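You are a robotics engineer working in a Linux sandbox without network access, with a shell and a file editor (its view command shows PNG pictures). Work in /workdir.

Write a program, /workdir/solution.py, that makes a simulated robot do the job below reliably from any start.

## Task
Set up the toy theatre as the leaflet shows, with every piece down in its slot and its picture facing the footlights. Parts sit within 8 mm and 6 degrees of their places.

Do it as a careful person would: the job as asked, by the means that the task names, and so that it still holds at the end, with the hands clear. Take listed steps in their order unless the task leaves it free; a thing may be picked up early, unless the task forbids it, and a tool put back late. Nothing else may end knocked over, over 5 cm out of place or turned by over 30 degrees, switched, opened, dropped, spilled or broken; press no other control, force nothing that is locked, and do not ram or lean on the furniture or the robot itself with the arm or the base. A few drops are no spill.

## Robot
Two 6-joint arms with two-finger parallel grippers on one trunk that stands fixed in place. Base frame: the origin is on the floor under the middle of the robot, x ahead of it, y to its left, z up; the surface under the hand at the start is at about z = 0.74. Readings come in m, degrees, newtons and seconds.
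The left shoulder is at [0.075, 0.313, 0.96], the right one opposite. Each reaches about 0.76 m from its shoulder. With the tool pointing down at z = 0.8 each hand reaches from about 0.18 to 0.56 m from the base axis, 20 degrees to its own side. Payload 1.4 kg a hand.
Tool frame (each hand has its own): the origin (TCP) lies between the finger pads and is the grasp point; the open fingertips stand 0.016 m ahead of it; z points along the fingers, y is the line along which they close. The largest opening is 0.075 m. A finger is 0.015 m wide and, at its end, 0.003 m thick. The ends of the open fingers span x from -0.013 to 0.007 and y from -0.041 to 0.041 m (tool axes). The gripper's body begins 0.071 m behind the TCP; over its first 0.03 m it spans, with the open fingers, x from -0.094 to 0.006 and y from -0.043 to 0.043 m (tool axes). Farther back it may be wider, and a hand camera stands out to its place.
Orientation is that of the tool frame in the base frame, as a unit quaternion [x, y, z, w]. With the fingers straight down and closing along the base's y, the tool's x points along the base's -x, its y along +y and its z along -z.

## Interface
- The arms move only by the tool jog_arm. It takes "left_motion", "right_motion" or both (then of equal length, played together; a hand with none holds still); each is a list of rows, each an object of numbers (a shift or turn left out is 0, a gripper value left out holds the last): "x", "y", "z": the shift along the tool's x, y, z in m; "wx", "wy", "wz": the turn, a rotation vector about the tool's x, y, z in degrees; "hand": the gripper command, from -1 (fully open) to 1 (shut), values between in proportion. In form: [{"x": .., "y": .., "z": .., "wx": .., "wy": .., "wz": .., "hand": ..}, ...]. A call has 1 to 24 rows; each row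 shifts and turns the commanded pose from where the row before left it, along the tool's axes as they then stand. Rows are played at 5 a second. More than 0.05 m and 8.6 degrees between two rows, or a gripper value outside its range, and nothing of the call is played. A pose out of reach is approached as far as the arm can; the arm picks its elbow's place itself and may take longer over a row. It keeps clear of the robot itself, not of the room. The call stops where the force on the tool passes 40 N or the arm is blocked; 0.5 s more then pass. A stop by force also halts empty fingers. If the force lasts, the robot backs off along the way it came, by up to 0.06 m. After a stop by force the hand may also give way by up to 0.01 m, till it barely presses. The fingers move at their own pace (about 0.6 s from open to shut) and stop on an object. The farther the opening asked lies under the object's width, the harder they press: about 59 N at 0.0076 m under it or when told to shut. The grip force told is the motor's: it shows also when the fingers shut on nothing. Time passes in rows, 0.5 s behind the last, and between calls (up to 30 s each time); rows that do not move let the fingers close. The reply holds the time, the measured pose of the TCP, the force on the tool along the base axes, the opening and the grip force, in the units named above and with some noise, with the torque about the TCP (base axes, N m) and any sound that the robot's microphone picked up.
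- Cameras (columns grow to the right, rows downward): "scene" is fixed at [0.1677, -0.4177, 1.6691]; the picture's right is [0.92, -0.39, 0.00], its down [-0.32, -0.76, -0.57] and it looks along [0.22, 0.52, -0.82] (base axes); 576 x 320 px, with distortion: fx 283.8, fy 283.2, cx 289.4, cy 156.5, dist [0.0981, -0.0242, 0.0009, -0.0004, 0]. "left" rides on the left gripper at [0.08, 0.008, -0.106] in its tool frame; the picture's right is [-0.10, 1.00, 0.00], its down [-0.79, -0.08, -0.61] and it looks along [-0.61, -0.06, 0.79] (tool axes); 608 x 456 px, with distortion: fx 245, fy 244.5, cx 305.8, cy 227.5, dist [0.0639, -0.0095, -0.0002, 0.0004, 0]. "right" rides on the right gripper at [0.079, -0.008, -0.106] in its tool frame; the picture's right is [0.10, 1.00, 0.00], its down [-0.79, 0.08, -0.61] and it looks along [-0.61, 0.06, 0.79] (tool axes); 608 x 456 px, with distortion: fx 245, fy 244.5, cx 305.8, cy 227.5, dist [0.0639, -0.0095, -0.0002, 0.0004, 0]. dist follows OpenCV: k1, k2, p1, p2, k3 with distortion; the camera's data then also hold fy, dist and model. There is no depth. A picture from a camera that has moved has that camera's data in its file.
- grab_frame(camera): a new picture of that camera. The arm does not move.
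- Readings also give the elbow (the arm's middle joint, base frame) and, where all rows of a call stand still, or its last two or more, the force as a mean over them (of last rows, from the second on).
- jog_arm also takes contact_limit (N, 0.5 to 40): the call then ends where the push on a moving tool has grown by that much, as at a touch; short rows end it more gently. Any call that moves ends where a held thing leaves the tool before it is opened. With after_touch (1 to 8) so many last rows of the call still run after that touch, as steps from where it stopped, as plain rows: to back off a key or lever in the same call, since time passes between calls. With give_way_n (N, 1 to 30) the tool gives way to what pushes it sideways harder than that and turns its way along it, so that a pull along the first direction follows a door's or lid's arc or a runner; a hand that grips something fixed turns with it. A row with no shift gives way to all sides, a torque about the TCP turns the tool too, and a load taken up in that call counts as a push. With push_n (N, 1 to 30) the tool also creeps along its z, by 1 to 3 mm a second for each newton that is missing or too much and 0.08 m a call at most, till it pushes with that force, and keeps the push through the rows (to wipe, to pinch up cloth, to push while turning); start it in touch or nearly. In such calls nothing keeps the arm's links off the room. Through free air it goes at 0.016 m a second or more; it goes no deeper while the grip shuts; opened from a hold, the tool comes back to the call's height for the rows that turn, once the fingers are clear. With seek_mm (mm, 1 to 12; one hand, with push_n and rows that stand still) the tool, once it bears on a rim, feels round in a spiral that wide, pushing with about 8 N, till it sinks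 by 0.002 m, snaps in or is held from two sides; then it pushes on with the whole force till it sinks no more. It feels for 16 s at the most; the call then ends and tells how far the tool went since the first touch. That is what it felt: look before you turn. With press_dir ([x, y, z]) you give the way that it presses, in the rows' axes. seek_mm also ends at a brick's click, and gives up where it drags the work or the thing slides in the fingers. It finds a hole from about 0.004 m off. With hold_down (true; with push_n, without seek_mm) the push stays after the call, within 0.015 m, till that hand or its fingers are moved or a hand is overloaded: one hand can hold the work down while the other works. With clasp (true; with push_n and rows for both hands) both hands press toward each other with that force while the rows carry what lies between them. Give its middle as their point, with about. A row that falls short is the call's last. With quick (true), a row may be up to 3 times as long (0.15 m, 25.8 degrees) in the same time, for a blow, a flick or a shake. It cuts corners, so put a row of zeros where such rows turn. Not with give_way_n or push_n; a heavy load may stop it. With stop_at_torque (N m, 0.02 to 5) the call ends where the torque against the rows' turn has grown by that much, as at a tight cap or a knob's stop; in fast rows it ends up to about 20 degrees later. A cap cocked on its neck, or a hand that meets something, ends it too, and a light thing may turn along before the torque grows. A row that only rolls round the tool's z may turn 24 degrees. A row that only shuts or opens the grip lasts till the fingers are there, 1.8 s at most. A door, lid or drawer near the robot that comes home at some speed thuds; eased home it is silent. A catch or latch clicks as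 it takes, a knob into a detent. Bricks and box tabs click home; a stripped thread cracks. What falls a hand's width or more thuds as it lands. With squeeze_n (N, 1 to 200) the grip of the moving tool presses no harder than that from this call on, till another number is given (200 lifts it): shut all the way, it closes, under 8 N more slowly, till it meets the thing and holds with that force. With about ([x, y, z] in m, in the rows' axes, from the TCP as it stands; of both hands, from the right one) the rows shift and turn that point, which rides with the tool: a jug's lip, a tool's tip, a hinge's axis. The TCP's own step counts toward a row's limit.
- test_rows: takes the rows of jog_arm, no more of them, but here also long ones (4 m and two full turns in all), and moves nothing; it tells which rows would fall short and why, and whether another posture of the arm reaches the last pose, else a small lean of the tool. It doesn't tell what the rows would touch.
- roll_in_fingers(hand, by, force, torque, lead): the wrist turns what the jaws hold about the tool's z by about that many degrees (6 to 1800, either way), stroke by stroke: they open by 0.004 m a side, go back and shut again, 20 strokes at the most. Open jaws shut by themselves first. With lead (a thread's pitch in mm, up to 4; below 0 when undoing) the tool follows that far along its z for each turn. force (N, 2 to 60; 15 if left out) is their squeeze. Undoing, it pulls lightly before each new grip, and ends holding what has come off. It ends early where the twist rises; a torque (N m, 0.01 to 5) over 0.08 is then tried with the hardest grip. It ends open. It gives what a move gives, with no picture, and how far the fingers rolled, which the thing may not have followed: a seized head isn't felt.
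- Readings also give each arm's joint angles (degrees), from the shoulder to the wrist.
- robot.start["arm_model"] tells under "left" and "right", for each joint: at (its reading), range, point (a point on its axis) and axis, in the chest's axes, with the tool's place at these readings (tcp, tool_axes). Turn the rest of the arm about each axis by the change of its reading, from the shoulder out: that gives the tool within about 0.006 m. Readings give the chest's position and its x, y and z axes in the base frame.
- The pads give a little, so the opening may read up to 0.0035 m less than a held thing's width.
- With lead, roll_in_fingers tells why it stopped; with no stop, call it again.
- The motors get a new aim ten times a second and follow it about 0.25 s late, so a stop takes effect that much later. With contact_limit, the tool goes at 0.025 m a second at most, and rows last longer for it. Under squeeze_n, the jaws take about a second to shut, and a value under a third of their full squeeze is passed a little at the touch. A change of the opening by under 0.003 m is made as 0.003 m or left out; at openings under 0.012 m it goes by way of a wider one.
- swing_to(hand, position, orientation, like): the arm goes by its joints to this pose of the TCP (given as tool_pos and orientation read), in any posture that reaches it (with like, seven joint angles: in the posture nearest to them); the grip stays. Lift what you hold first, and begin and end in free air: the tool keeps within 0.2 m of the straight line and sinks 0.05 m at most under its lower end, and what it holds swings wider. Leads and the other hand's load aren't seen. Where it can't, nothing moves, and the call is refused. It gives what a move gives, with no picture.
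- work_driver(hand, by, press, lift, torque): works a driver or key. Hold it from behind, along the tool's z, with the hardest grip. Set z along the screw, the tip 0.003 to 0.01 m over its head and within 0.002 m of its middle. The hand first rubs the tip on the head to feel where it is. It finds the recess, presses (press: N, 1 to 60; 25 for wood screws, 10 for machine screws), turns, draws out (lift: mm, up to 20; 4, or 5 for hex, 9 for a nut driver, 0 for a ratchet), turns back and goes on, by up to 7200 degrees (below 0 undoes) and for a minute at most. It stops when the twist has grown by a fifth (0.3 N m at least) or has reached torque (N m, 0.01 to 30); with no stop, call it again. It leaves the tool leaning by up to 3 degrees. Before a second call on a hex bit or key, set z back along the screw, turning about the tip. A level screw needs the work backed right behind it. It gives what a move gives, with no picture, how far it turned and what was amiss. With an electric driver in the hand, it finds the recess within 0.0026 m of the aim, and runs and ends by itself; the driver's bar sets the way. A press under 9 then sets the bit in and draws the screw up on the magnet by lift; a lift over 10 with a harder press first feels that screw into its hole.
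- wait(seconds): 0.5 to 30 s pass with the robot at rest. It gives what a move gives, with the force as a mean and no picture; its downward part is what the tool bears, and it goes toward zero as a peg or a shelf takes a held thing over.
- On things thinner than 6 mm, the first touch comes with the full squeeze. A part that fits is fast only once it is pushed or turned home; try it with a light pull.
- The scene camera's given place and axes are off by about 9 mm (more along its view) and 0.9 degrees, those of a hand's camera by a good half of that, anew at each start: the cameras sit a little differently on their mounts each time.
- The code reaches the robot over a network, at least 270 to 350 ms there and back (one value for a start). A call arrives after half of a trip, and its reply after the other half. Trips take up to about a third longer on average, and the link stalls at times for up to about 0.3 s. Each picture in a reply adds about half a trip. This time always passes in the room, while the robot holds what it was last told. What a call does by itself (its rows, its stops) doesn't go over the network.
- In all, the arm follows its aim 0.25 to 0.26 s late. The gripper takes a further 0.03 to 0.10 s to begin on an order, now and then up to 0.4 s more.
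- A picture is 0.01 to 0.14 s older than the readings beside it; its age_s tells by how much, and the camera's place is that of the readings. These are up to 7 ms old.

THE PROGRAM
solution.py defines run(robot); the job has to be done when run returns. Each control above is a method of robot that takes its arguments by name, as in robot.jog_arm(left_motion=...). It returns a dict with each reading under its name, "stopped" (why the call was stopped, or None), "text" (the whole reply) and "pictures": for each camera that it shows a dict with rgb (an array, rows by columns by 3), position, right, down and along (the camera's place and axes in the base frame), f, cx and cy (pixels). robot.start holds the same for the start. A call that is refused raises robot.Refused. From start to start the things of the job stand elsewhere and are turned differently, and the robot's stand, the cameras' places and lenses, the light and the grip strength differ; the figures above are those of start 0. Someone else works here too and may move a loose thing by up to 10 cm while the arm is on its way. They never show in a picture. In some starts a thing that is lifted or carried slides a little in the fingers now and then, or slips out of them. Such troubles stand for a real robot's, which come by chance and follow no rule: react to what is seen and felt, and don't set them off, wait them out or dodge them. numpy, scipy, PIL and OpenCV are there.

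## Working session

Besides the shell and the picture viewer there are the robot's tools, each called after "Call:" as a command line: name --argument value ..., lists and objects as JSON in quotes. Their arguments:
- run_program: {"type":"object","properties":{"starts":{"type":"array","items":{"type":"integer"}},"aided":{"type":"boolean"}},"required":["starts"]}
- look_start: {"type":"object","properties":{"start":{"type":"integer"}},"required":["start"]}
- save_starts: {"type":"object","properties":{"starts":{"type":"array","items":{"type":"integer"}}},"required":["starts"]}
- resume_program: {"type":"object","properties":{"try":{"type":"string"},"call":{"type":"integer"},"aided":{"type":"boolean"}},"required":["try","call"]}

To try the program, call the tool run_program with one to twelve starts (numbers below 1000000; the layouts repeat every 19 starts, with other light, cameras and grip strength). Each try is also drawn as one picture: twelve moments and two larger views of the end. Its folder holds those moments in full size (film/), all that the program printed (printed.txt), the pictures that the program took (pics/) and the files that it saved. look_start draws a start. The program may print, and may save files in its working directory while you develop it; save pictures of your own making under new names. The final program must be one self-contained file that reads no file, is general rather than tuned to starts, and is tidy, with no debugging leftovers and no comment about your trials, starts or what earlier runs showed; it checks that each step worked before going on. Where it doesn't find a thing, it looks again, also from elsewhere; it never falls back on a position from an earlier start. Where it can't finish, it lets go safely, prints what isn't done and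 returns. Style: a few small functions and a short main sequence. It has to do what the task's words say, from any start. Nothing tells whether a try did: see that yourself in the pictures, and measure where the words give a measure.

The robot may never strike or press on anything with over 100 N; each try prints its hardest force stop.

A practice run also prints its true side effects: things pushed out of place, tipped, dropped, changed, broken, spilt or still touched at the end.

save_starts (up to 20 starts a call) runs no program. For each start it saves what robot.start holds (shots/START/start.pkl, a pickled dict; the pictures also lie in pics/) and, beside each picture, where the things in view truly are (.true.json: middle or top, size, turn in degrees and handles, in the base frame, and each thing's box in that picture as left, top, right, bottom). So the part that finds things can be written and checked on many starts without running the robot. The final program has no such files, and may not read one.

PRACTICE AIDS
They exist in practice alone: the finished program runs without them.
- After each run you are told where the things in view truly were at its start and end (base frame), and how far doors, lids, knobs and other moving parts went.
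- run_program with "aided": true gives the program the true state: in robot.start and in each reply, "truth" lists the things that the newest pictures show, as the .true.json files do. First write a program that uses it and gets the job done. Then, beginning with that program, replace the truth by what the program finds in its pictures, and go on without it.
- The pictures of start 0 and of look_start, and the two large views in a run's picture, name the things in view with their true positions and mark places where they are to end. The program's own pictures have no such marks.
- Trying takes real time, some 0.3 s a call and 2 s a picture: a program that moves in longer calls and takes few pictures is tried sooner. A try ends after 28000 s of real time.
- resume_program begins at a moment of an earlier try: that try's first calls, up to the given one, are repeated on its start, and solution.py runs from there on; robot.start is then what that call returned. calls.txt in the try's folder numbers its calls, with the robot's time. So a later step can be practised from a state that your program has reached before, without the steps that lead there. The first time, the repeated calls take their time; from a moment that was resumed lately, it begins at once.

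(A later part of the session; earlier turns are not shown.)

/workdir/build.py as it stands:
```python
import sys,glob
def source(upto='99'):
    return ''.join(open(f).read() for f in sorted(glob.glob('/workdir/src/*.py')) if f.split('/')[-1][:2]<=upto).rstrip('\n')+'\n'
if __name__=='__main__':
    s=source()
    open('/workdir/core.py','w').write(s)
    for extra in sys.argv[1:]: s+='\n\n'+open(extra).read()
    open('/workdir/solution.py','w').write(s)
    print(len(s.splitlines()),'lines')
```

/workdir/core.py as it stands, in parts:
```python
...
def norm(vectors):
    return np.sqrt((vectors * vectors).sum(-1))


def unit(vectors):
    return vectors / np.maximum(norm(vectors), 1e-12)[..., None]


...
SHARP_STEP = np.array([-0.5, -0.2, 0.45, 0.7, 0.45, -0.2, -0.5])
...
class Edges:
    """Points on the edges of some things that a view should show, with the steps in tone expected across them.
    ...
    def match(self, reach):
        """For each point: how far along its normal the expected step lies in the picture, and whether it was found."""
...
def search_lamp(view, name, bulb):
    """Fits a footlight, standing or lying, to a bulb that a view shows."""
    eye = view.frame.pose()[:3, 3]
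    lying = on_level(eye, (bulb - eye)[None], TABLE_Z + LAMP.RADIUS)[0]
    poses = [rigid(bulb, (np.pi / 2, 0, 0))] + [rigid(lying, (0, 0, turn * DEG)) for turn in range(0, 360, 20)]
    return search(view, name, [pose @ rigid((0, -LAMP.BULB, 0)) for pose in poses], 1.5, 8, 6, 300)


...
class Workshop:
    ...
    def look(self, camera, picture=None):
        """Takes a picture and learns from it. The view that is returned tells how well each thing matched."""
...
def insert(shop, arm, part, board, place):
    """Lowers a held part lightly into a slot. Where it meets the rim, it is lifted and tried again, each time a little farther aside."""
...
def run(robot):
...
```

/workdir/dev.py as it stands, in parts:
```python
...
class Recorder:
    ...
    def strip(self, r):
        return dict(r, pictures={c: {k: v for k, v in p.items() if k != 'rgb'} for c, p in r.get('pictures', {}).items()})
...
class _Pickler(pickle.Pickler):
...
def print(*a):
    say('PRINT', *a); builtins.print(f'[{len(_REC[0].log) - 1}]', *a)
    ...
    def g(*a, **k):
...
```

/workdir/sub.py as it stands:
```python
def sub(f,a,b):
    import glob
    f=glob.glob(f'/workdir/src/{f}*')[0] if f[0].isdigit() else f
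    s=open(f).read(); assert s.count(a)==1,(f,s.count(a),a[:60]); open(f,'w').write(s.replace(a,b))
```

View /workdir/tmp/m.jpg

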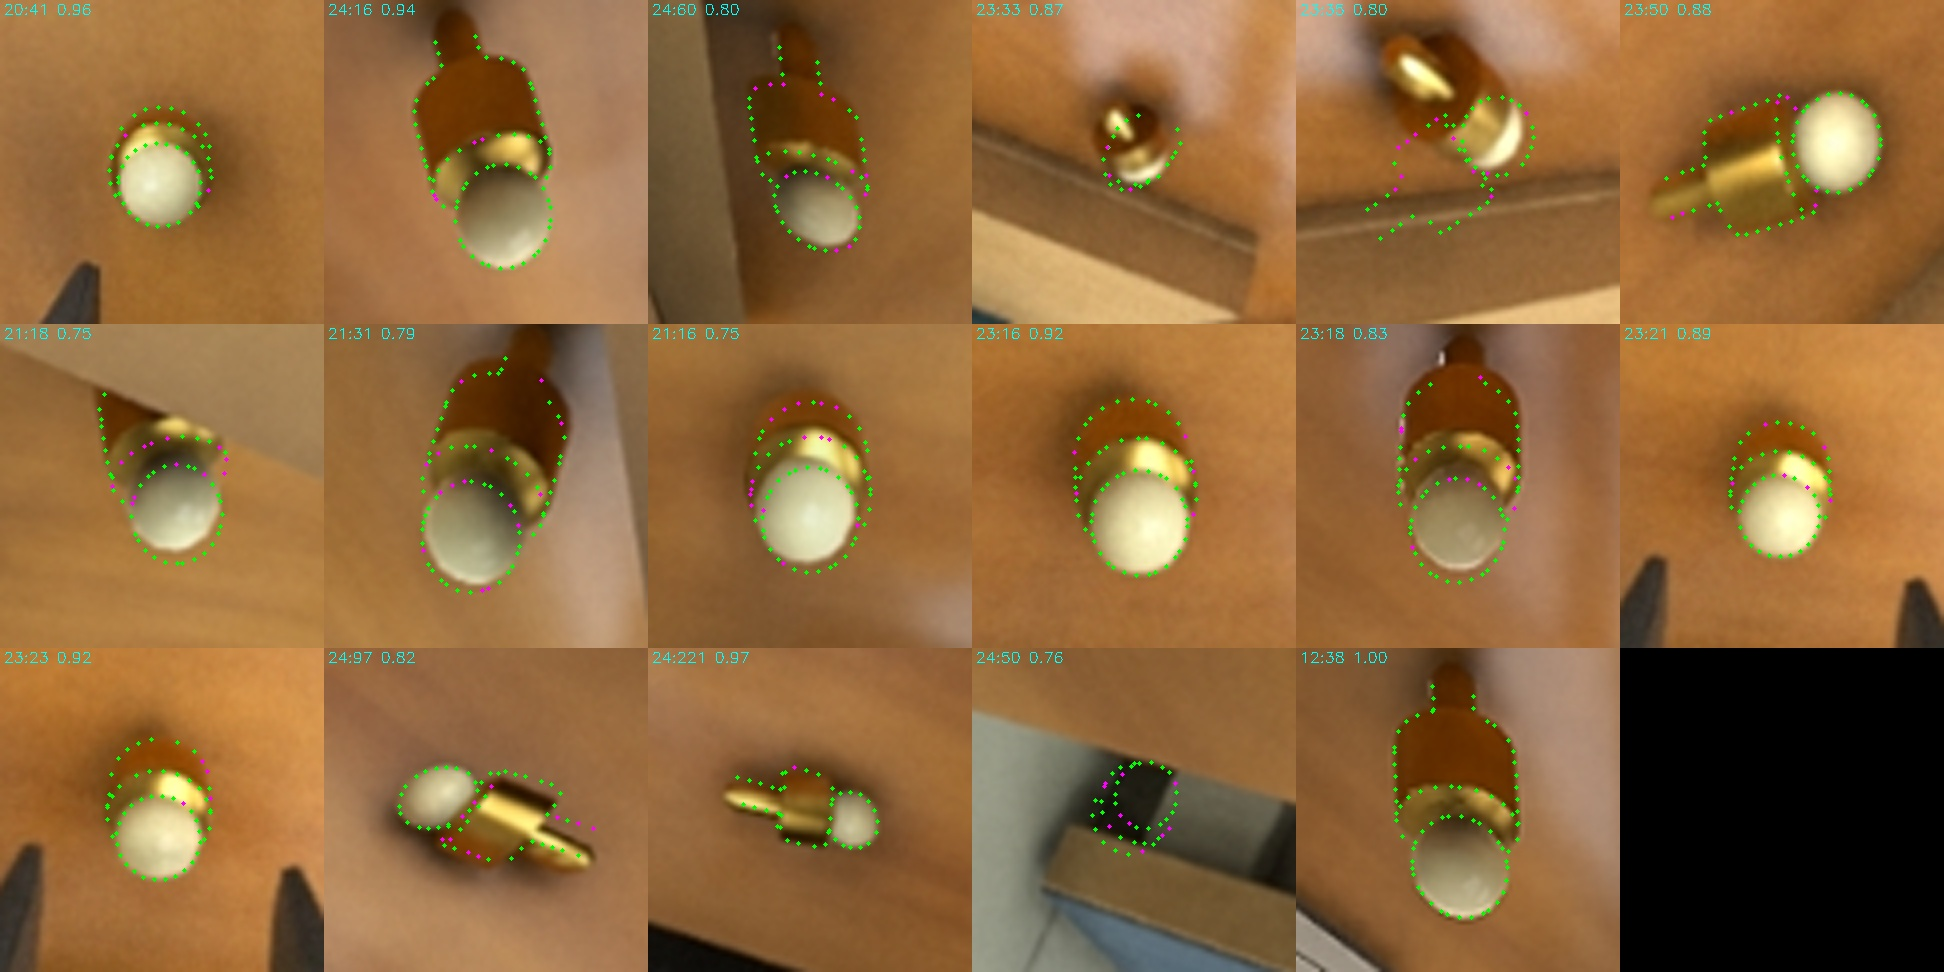

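```bash
cd /workdir && python3 - <<'E'
from sub import sub
sub('40',"""        sharp = norm(windows[self.plain] @ SHARP_STEP)
""","""        middle = windows[self.plain][..., 3]
        sharp = np.clip((windows[self.plain] @ SHARP_STEP * unit(middle)).sum(-1), 0, 1.5 * norm(middle))
""")
E
python3 build.py dev.py && time python3 tmp/l1.py
```

```text
2160 lines
014_start20 41 contrast 0.52 True share 0.88 merit 13.6 n 51 est [ 594.41 -239.03  760.14] [0. 0. 1.] true (0.6, -0.244, 1)
014_start24 16 contrast 0.24 True share 0.94 merit 21.1 n 71 est [ 247.66 -158.64  760.03] [-0. -0.  1.] true (0.248, -0.161, 1)
014_start24 60 contrast 0.39 True share 0.87 merit 15.5 n 60 est [485.42 374.28 759.99] [-0.  0.  1.] true (0.485, 0.381, 1)
013_start23 33 contrast 0.30 False share 0.72 merit 5.9 n 32 est [ 325.4  -256.21  748.94] [-1.    0.07 -0.  ] true (0.309, -0.271, 0)
013_start23 35 contrast 0.21 False share 0.50 merit 4.1 n 54 est [ 324.43 -260.6   748.96] [-0.88  0.47 -0.  ] true (0.309, -0.271, 0)
013_start23 50 contrast 0.57 True share 0.87 merit 17.9 n 69 est [ 306.92 -271.69  748.99] [ 0.33  0.95 -0.  ] true (0.309, -0.271, 0)
013_start21 18 contrast 0.39 True share 0.94 merit 14.1 n 48 est [598.21  76.   760.  ] [-0. -0.  1.] true (0.597, 0.07, 1)
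013_start21 31 contrast 0.31 True share 0.95 merit 22.4 n 75 est [597.23  76.22 760.03] [-0. -0.  1.] true (0.597, 0.07, 1)
013_start21 16 contrast 0.50 True share 0.89 merit 17.3 n 64 est [ 261.85 -192.12  760.14] [-0.  0.  1.] true (0.262, -0.196, 1)
013_start23 16 contrast 0.52 True share 0.95 merit 19.9 n 66 est [ 266.08 -262.88  760.13] [-0. -0.  1.] true (0.267, -0.262, 1)
013_start23 18 contrast 0.25 True share 0.96 merit 20.9 n 69 est [560.85 364.01 760.07] [-0. -0.  1.] true (0.563, 0.364, 1)
013_start23 21 contrast 0.50 True share 0.94 merit 15.7 n 53 est [ 266.34 -261.84  760.14] [-0.  0.  1.] true (0.267, -0.262, 1)
013_start23 23 contrast 0.47 True share 0.94 merit 15.7 n 53 est [ 265.69 -261.57  760.14] [-0.  0.  1.] true (0.267, -0.262, 1)
014_start24 97 contrast 0.34 True share 0.87 merit 13.4 n 52 est [223.64  -1.62 749.01] [ 0.15 -0.99 -0.  ] true (0.225, 0, 0)
014_start24 221 contrast 0.42 True share 0.93 merit 12.1 n 42 est [223.62  -1.87 749.01] [ 0.15 -0.99 -0.  ] true (0.225, 0, 0)
014_start24 43 no bulb
014_start24 50 contrast 0.17 False share 0.53 merit 4.3 n 47 est [739.37 660.35 749.02] [ 0.92 -0.4   0.  ] true None
012 38 contrast 0.38 True share 0.99 merit 22.2 n 70 est [550.55 298.23 760.03] [ 0. -0.  1.] true None
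real	0m25.972s
user	0m50.566s
sys	0m0.263s
```

View /workdir/tmp/m.jpg

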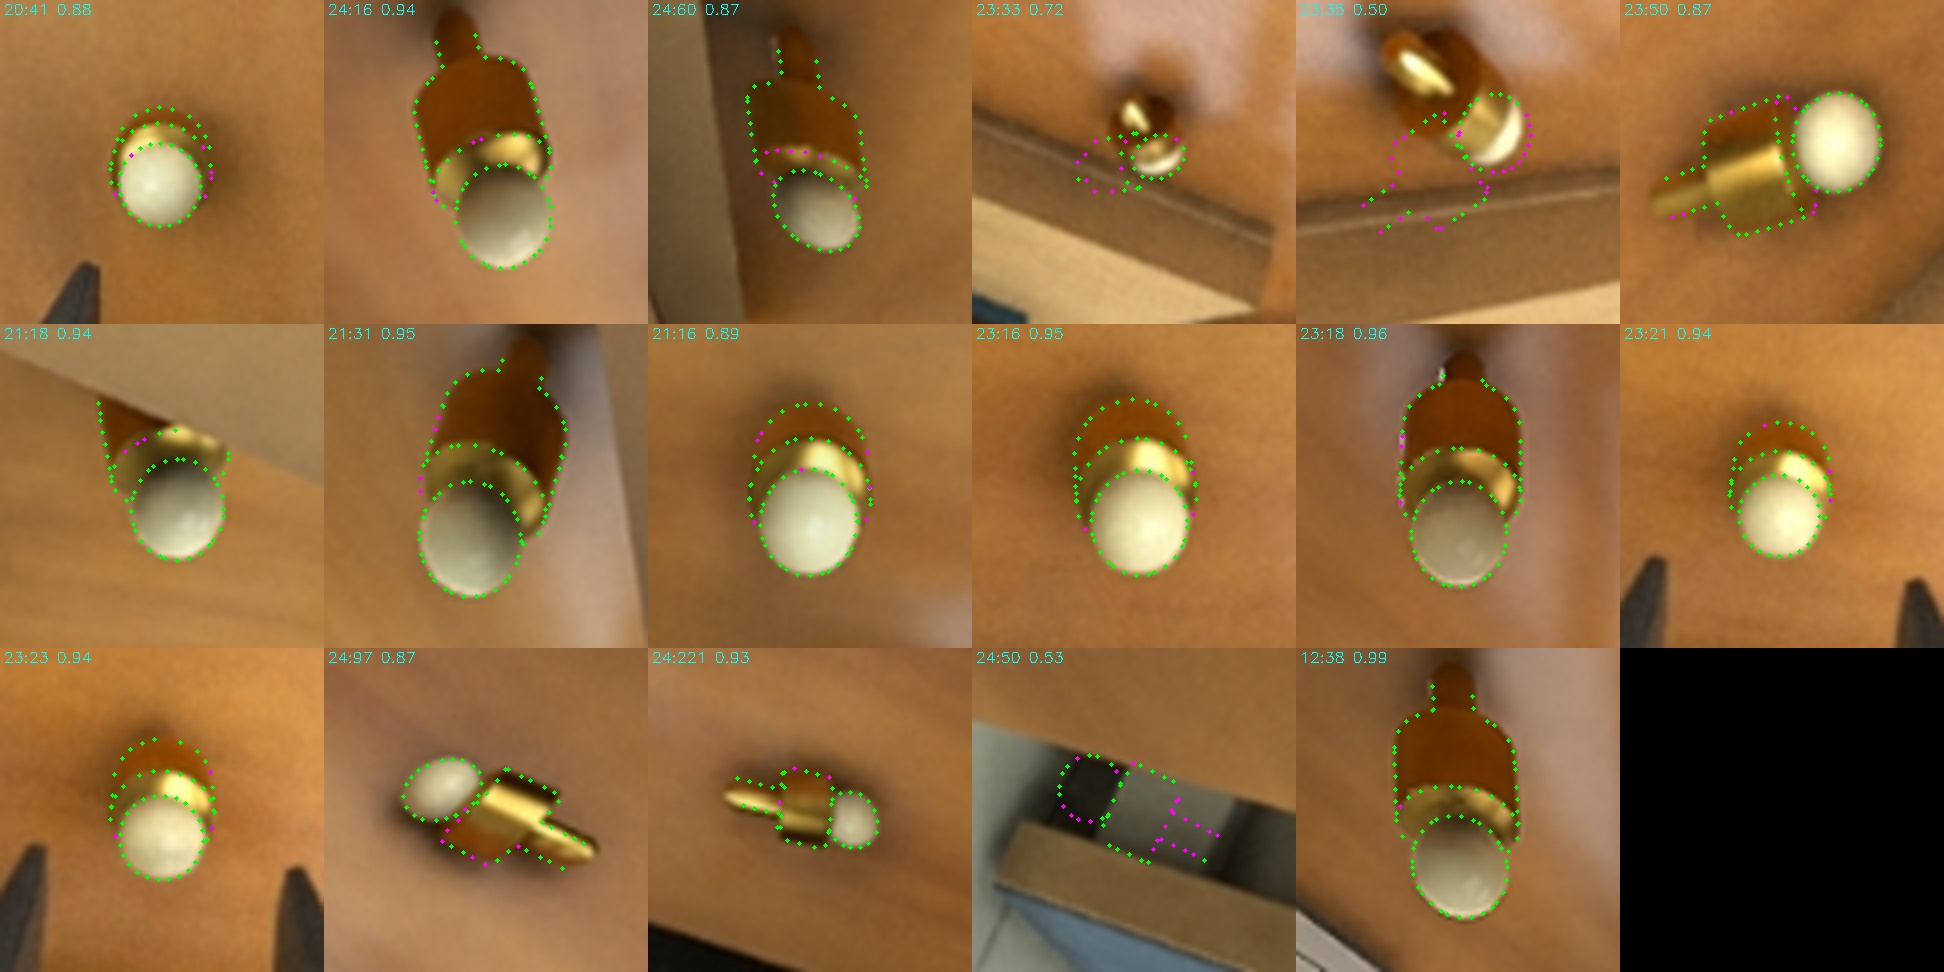

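```bash
cd /workdir && cat > tmp/rp.py <<'E'
"""Replays looks of a run with the present matcher. usage: rp.py RUN step"""
import sys,re,time,os; sys.path.insert(0,'/workdir'); os.environ['OMP_NUM_THREADS']=os.environ['OPENBLAS_NUM_THREADS']='1'
import core as g, numpy as np, cv2, runlib
cv2.setNumThreads(1)
R=runlib.Run(sys.argv[1]); step=int(sys.argv[2])
old={}
for l in open(R.path+'/dev.txt'):
    m=re.match(r'\[(\d+) \d+s\] look (\w+) (.*)',l)
    if m: old[int(m[1]),m[2]]=dict((a.strip(),float(b)) for a,b in re.findall(r'([a-z ]+):(\d\.\d\d)',m[3]))
D={}
for (i,c) in sorted(R.snaps)[3::step]:
    shop,cam,pic=R.shop(i,vars(g),c); v=shop.look(cam,pic)
    loads={a.load for a in shop.arms.values()}
    for t,s in v.shares.items():
        if (t.parent is None or t in loads) and t.name[:7].strip() in old[i,c]:
            k=('held ' if t in loads else '')+('lamp' if t.shape is g.LAMP else t.name if t.name in g.BOARDS else 'cutout')
            D.setdefault(k,[]).append((old[i,c][t.name[:7].strip()],s,i))
for k,x in D.items():
    x=np.array(x); print(k,len(x),'old',x[:,0].mean().round(3),x[:,0].min(),'new',x[:,1].mean().round(3),x[:,1].min().round(2),'worst',[(int(i),a,round(b,2)) for a,b,i in x[np.argsort(x[:,1])[:4]]])
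E
sed -i "s/for pose in poses\], 1.5, 8, 6, 300)/for pose in poses], 1.5, 8, 8.5, 300)/" src/70_looking.py; python3 build.py dev.py; (python3 tmp/rp.py 013_start21 2 > tmp/o1 2>&1 &  python3 tmp/rp.py 012 2 > tmp/o2 2>&1; wait); cat tmp/o1 tmp/o2 | sed 's/np.float64//g'
```

```text
2160 lines
right holder 42 old 0.891 0.53 new 0.899 0.67 worst [(272, (0.53), (0.67)), (173, (0.65), (0.69)), (314, (0.71), (0.71)), (89, (0.85), (0.76))]
stage 56 old 0.926 0.73 new 0.932 0.79 worst [(56, (0.73), (0.79)), (115, (0.82), (0.8)), (173, (0.84), (0.8)), (216, (0.85), (0.84))]
left holder 34 old 0.806 0.22 new 0.84 0.12 worst [(354, (0.25), (0.12)), (348, (0.29), (0.13)), (344, (0.22), (0.15)), (148, (0.82), (0.47))]
leaflet 55 old 0.854 0.44 new 0.869 0.4 worst [(331, (0.44), (0.4)), (241, (0.61), (0.59)), (191, (0.65), (0.65)), (141, (0.66), (0.66))]
lamp 2 old 0.835 0.83 new 0.817 0.75 worst [(56, (0.83), (0.75)), (34, (0.84), (0.88))]
held lamp 4 old 0.945 0.89 new 0.867 0.72 worst [(68, (0.89), (0.72)), (64, (0.89), (0.75)), (45, (1.0), (1.0)), (41, (1.0), (1.0))]
held cutout 16 old 0.897 0.79 new 0.9 0.78 worst [(141, (0.79), (0.78)), (216, (0.84), (0.82)), (344, (0.84), (0.84)), (265, (0.84), (0.85))]
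right holder 136 old 0.84 0.55 new 0.9 0.73 worst [(528, (0.59), (0.73)), (607, (0.75), (0.73)), (424, (0.57), (0.74)), (407, (0.61), (0.74))]
left holder 60 old 0.843 0.46 new 0.899 0.07 worst [(22, (0.98), (0.07)), (553, (0.46), (0.68)), (556, (0.46), (0.71)), (186, (0.83), (0.78))]
stage 148 old 0.835 0.54 new 0.846 0.52 worst [(258, (0.62), (0.52)), (407, (0.54), (0.53)), (275, (0.64), (0.56)), (255, (0.57), (0.56))]
leaflet 124 old 0.863 0.48 new 0.888 0.47 worst [(38, (0.48), (0.47)), (673, (0.69), (0.57)), (177, (0.59), (0.57)), (40, (0.65), (0.58))]
lamp 5 old 0.834 0.73 new 0.975 0.96 worst [(106, (0.85), (0.96)), (40, (0.93), (0.97)), (49, (0.8), (0.98)), (167, (0.73), (0.98))]
held lamp 9 old 0.571 0.44 new 0.742 0.64 worst [(106, (0.74), (0.64)), (62, (0.63), (0.64)), (180, (0.76), (0.65)), (98, (0.45), (0.67))]
held cutout 67 old 0.907 0.63 new 0.923 0.62 worst [(604, (0.63), (0.62)), (656, (0.88), (0.76)), (556, (0.92), (0.8)), (581, (0.81), (0.81))]
```

```bash
cd /workdir && cat > tmp/ov.py <<'E'
"""Draws all expected edges for looks of a run. usage: ov.py RUN i1 i2 ..."""
import sys; sys.path.insert(0,'/workdir')
import core as g, numpy as np, cv2, runlib
R=runlib.Run(sys.argv[1]); ims=[]
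for i in map(int,sys.argv[2:]):
    shop,cam,pic=R.shop(i,vars(g)); v=shop.look(cam,pic)
    im=cv2.resize(np.uint8(np.clip(v.rgb*(0.7+0.3*v.clear[...,None]),0,255)),(912,684),interpolation=cv2.INTER_CUBIC); k=np.array([912,684])/v.size
    for t in shop.things.values():
        e=g.Edges(v,[t])
        if len(e)<2: continue
        sh,f=e.match(3)
        for s,gd in zip(e.spots,f&(abs(sh)<1.2)): cv2.circle(im,tuple(np.int32((s+.5)*k*16-8)),14,(0,255,0) if gd else (255,0,255),-1,cv2.LINE_AA,4)
    print(i,cam,{t.name:round(float(s),2) for t,s in v.shares.items()},shop.lost)
    cv2.putText(im,str(i),(3,20),0,.7,(0,255,255),2); ims.append(im[...,::-1])
ims+=[0*ims[0]]*(len(ims)%2); cv2.imwrite('tmp/m.jpg',np.vstack([np.hstack(ims[i:i+2]) for i in range(0,len(ims),2)]))
E
python3 tmp/ov.py 013_start21 344 354 148 68; cp tmp/m.jpg tmp/m1.jpg;  python3 tmp/ov.py 012 22 258
```

```text
344 right {'stage': 0.87, 'blue wave': 0.87, 'castle': 0.78, 'ship': 0.97, 'lighthouse': 0.92, 'right holder': 0.78, 'arch': 0.78, 'left holder': 0.14, 'leaflet': 0.78, 'sky': 0.85} set()
354 right {'stage': 0.88, 'blue wave': 0.91, 'castle': 0.86, 'sky': 0.86, 'ship': 0.93, 'lighthouse': 0.92, 'right holder': 0.77, 'arch': 0.77, 'left holder': 0.12, 'leaflet': 0.81} set()
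148 right {'right holder': 0.91, 'ship': 0.84, 'cliff': 0.88, 'arch': 0.91, 'stage': 0.93, 'blue wave': 0.71, 'left holder': 0.47, 'leaflet': 0.97} set()
68 left {'left holder': 0.93, 'blue wave': 0.96, 'castle': 0.75, 'tree': 0.93, 'sky': 0.93, 'stage': 0.94, 'first footlight': 0.94, 'right holder': 0.89, 'arch': 0.88, 'leaflet': 0.86, 'second footlight': 0.72} set()
22 left {'stage': 0.95, 'left holder': 0.07, 'leaflet': 0.63} set()
258 left {'right holder': 0.8, 'lighthouse': 0.79, 'cliff': 0.65, 'arch': 0.84, 'stage': 0.52, 'leaflet': 1.0, 'teal wave': 0.95} set()
```

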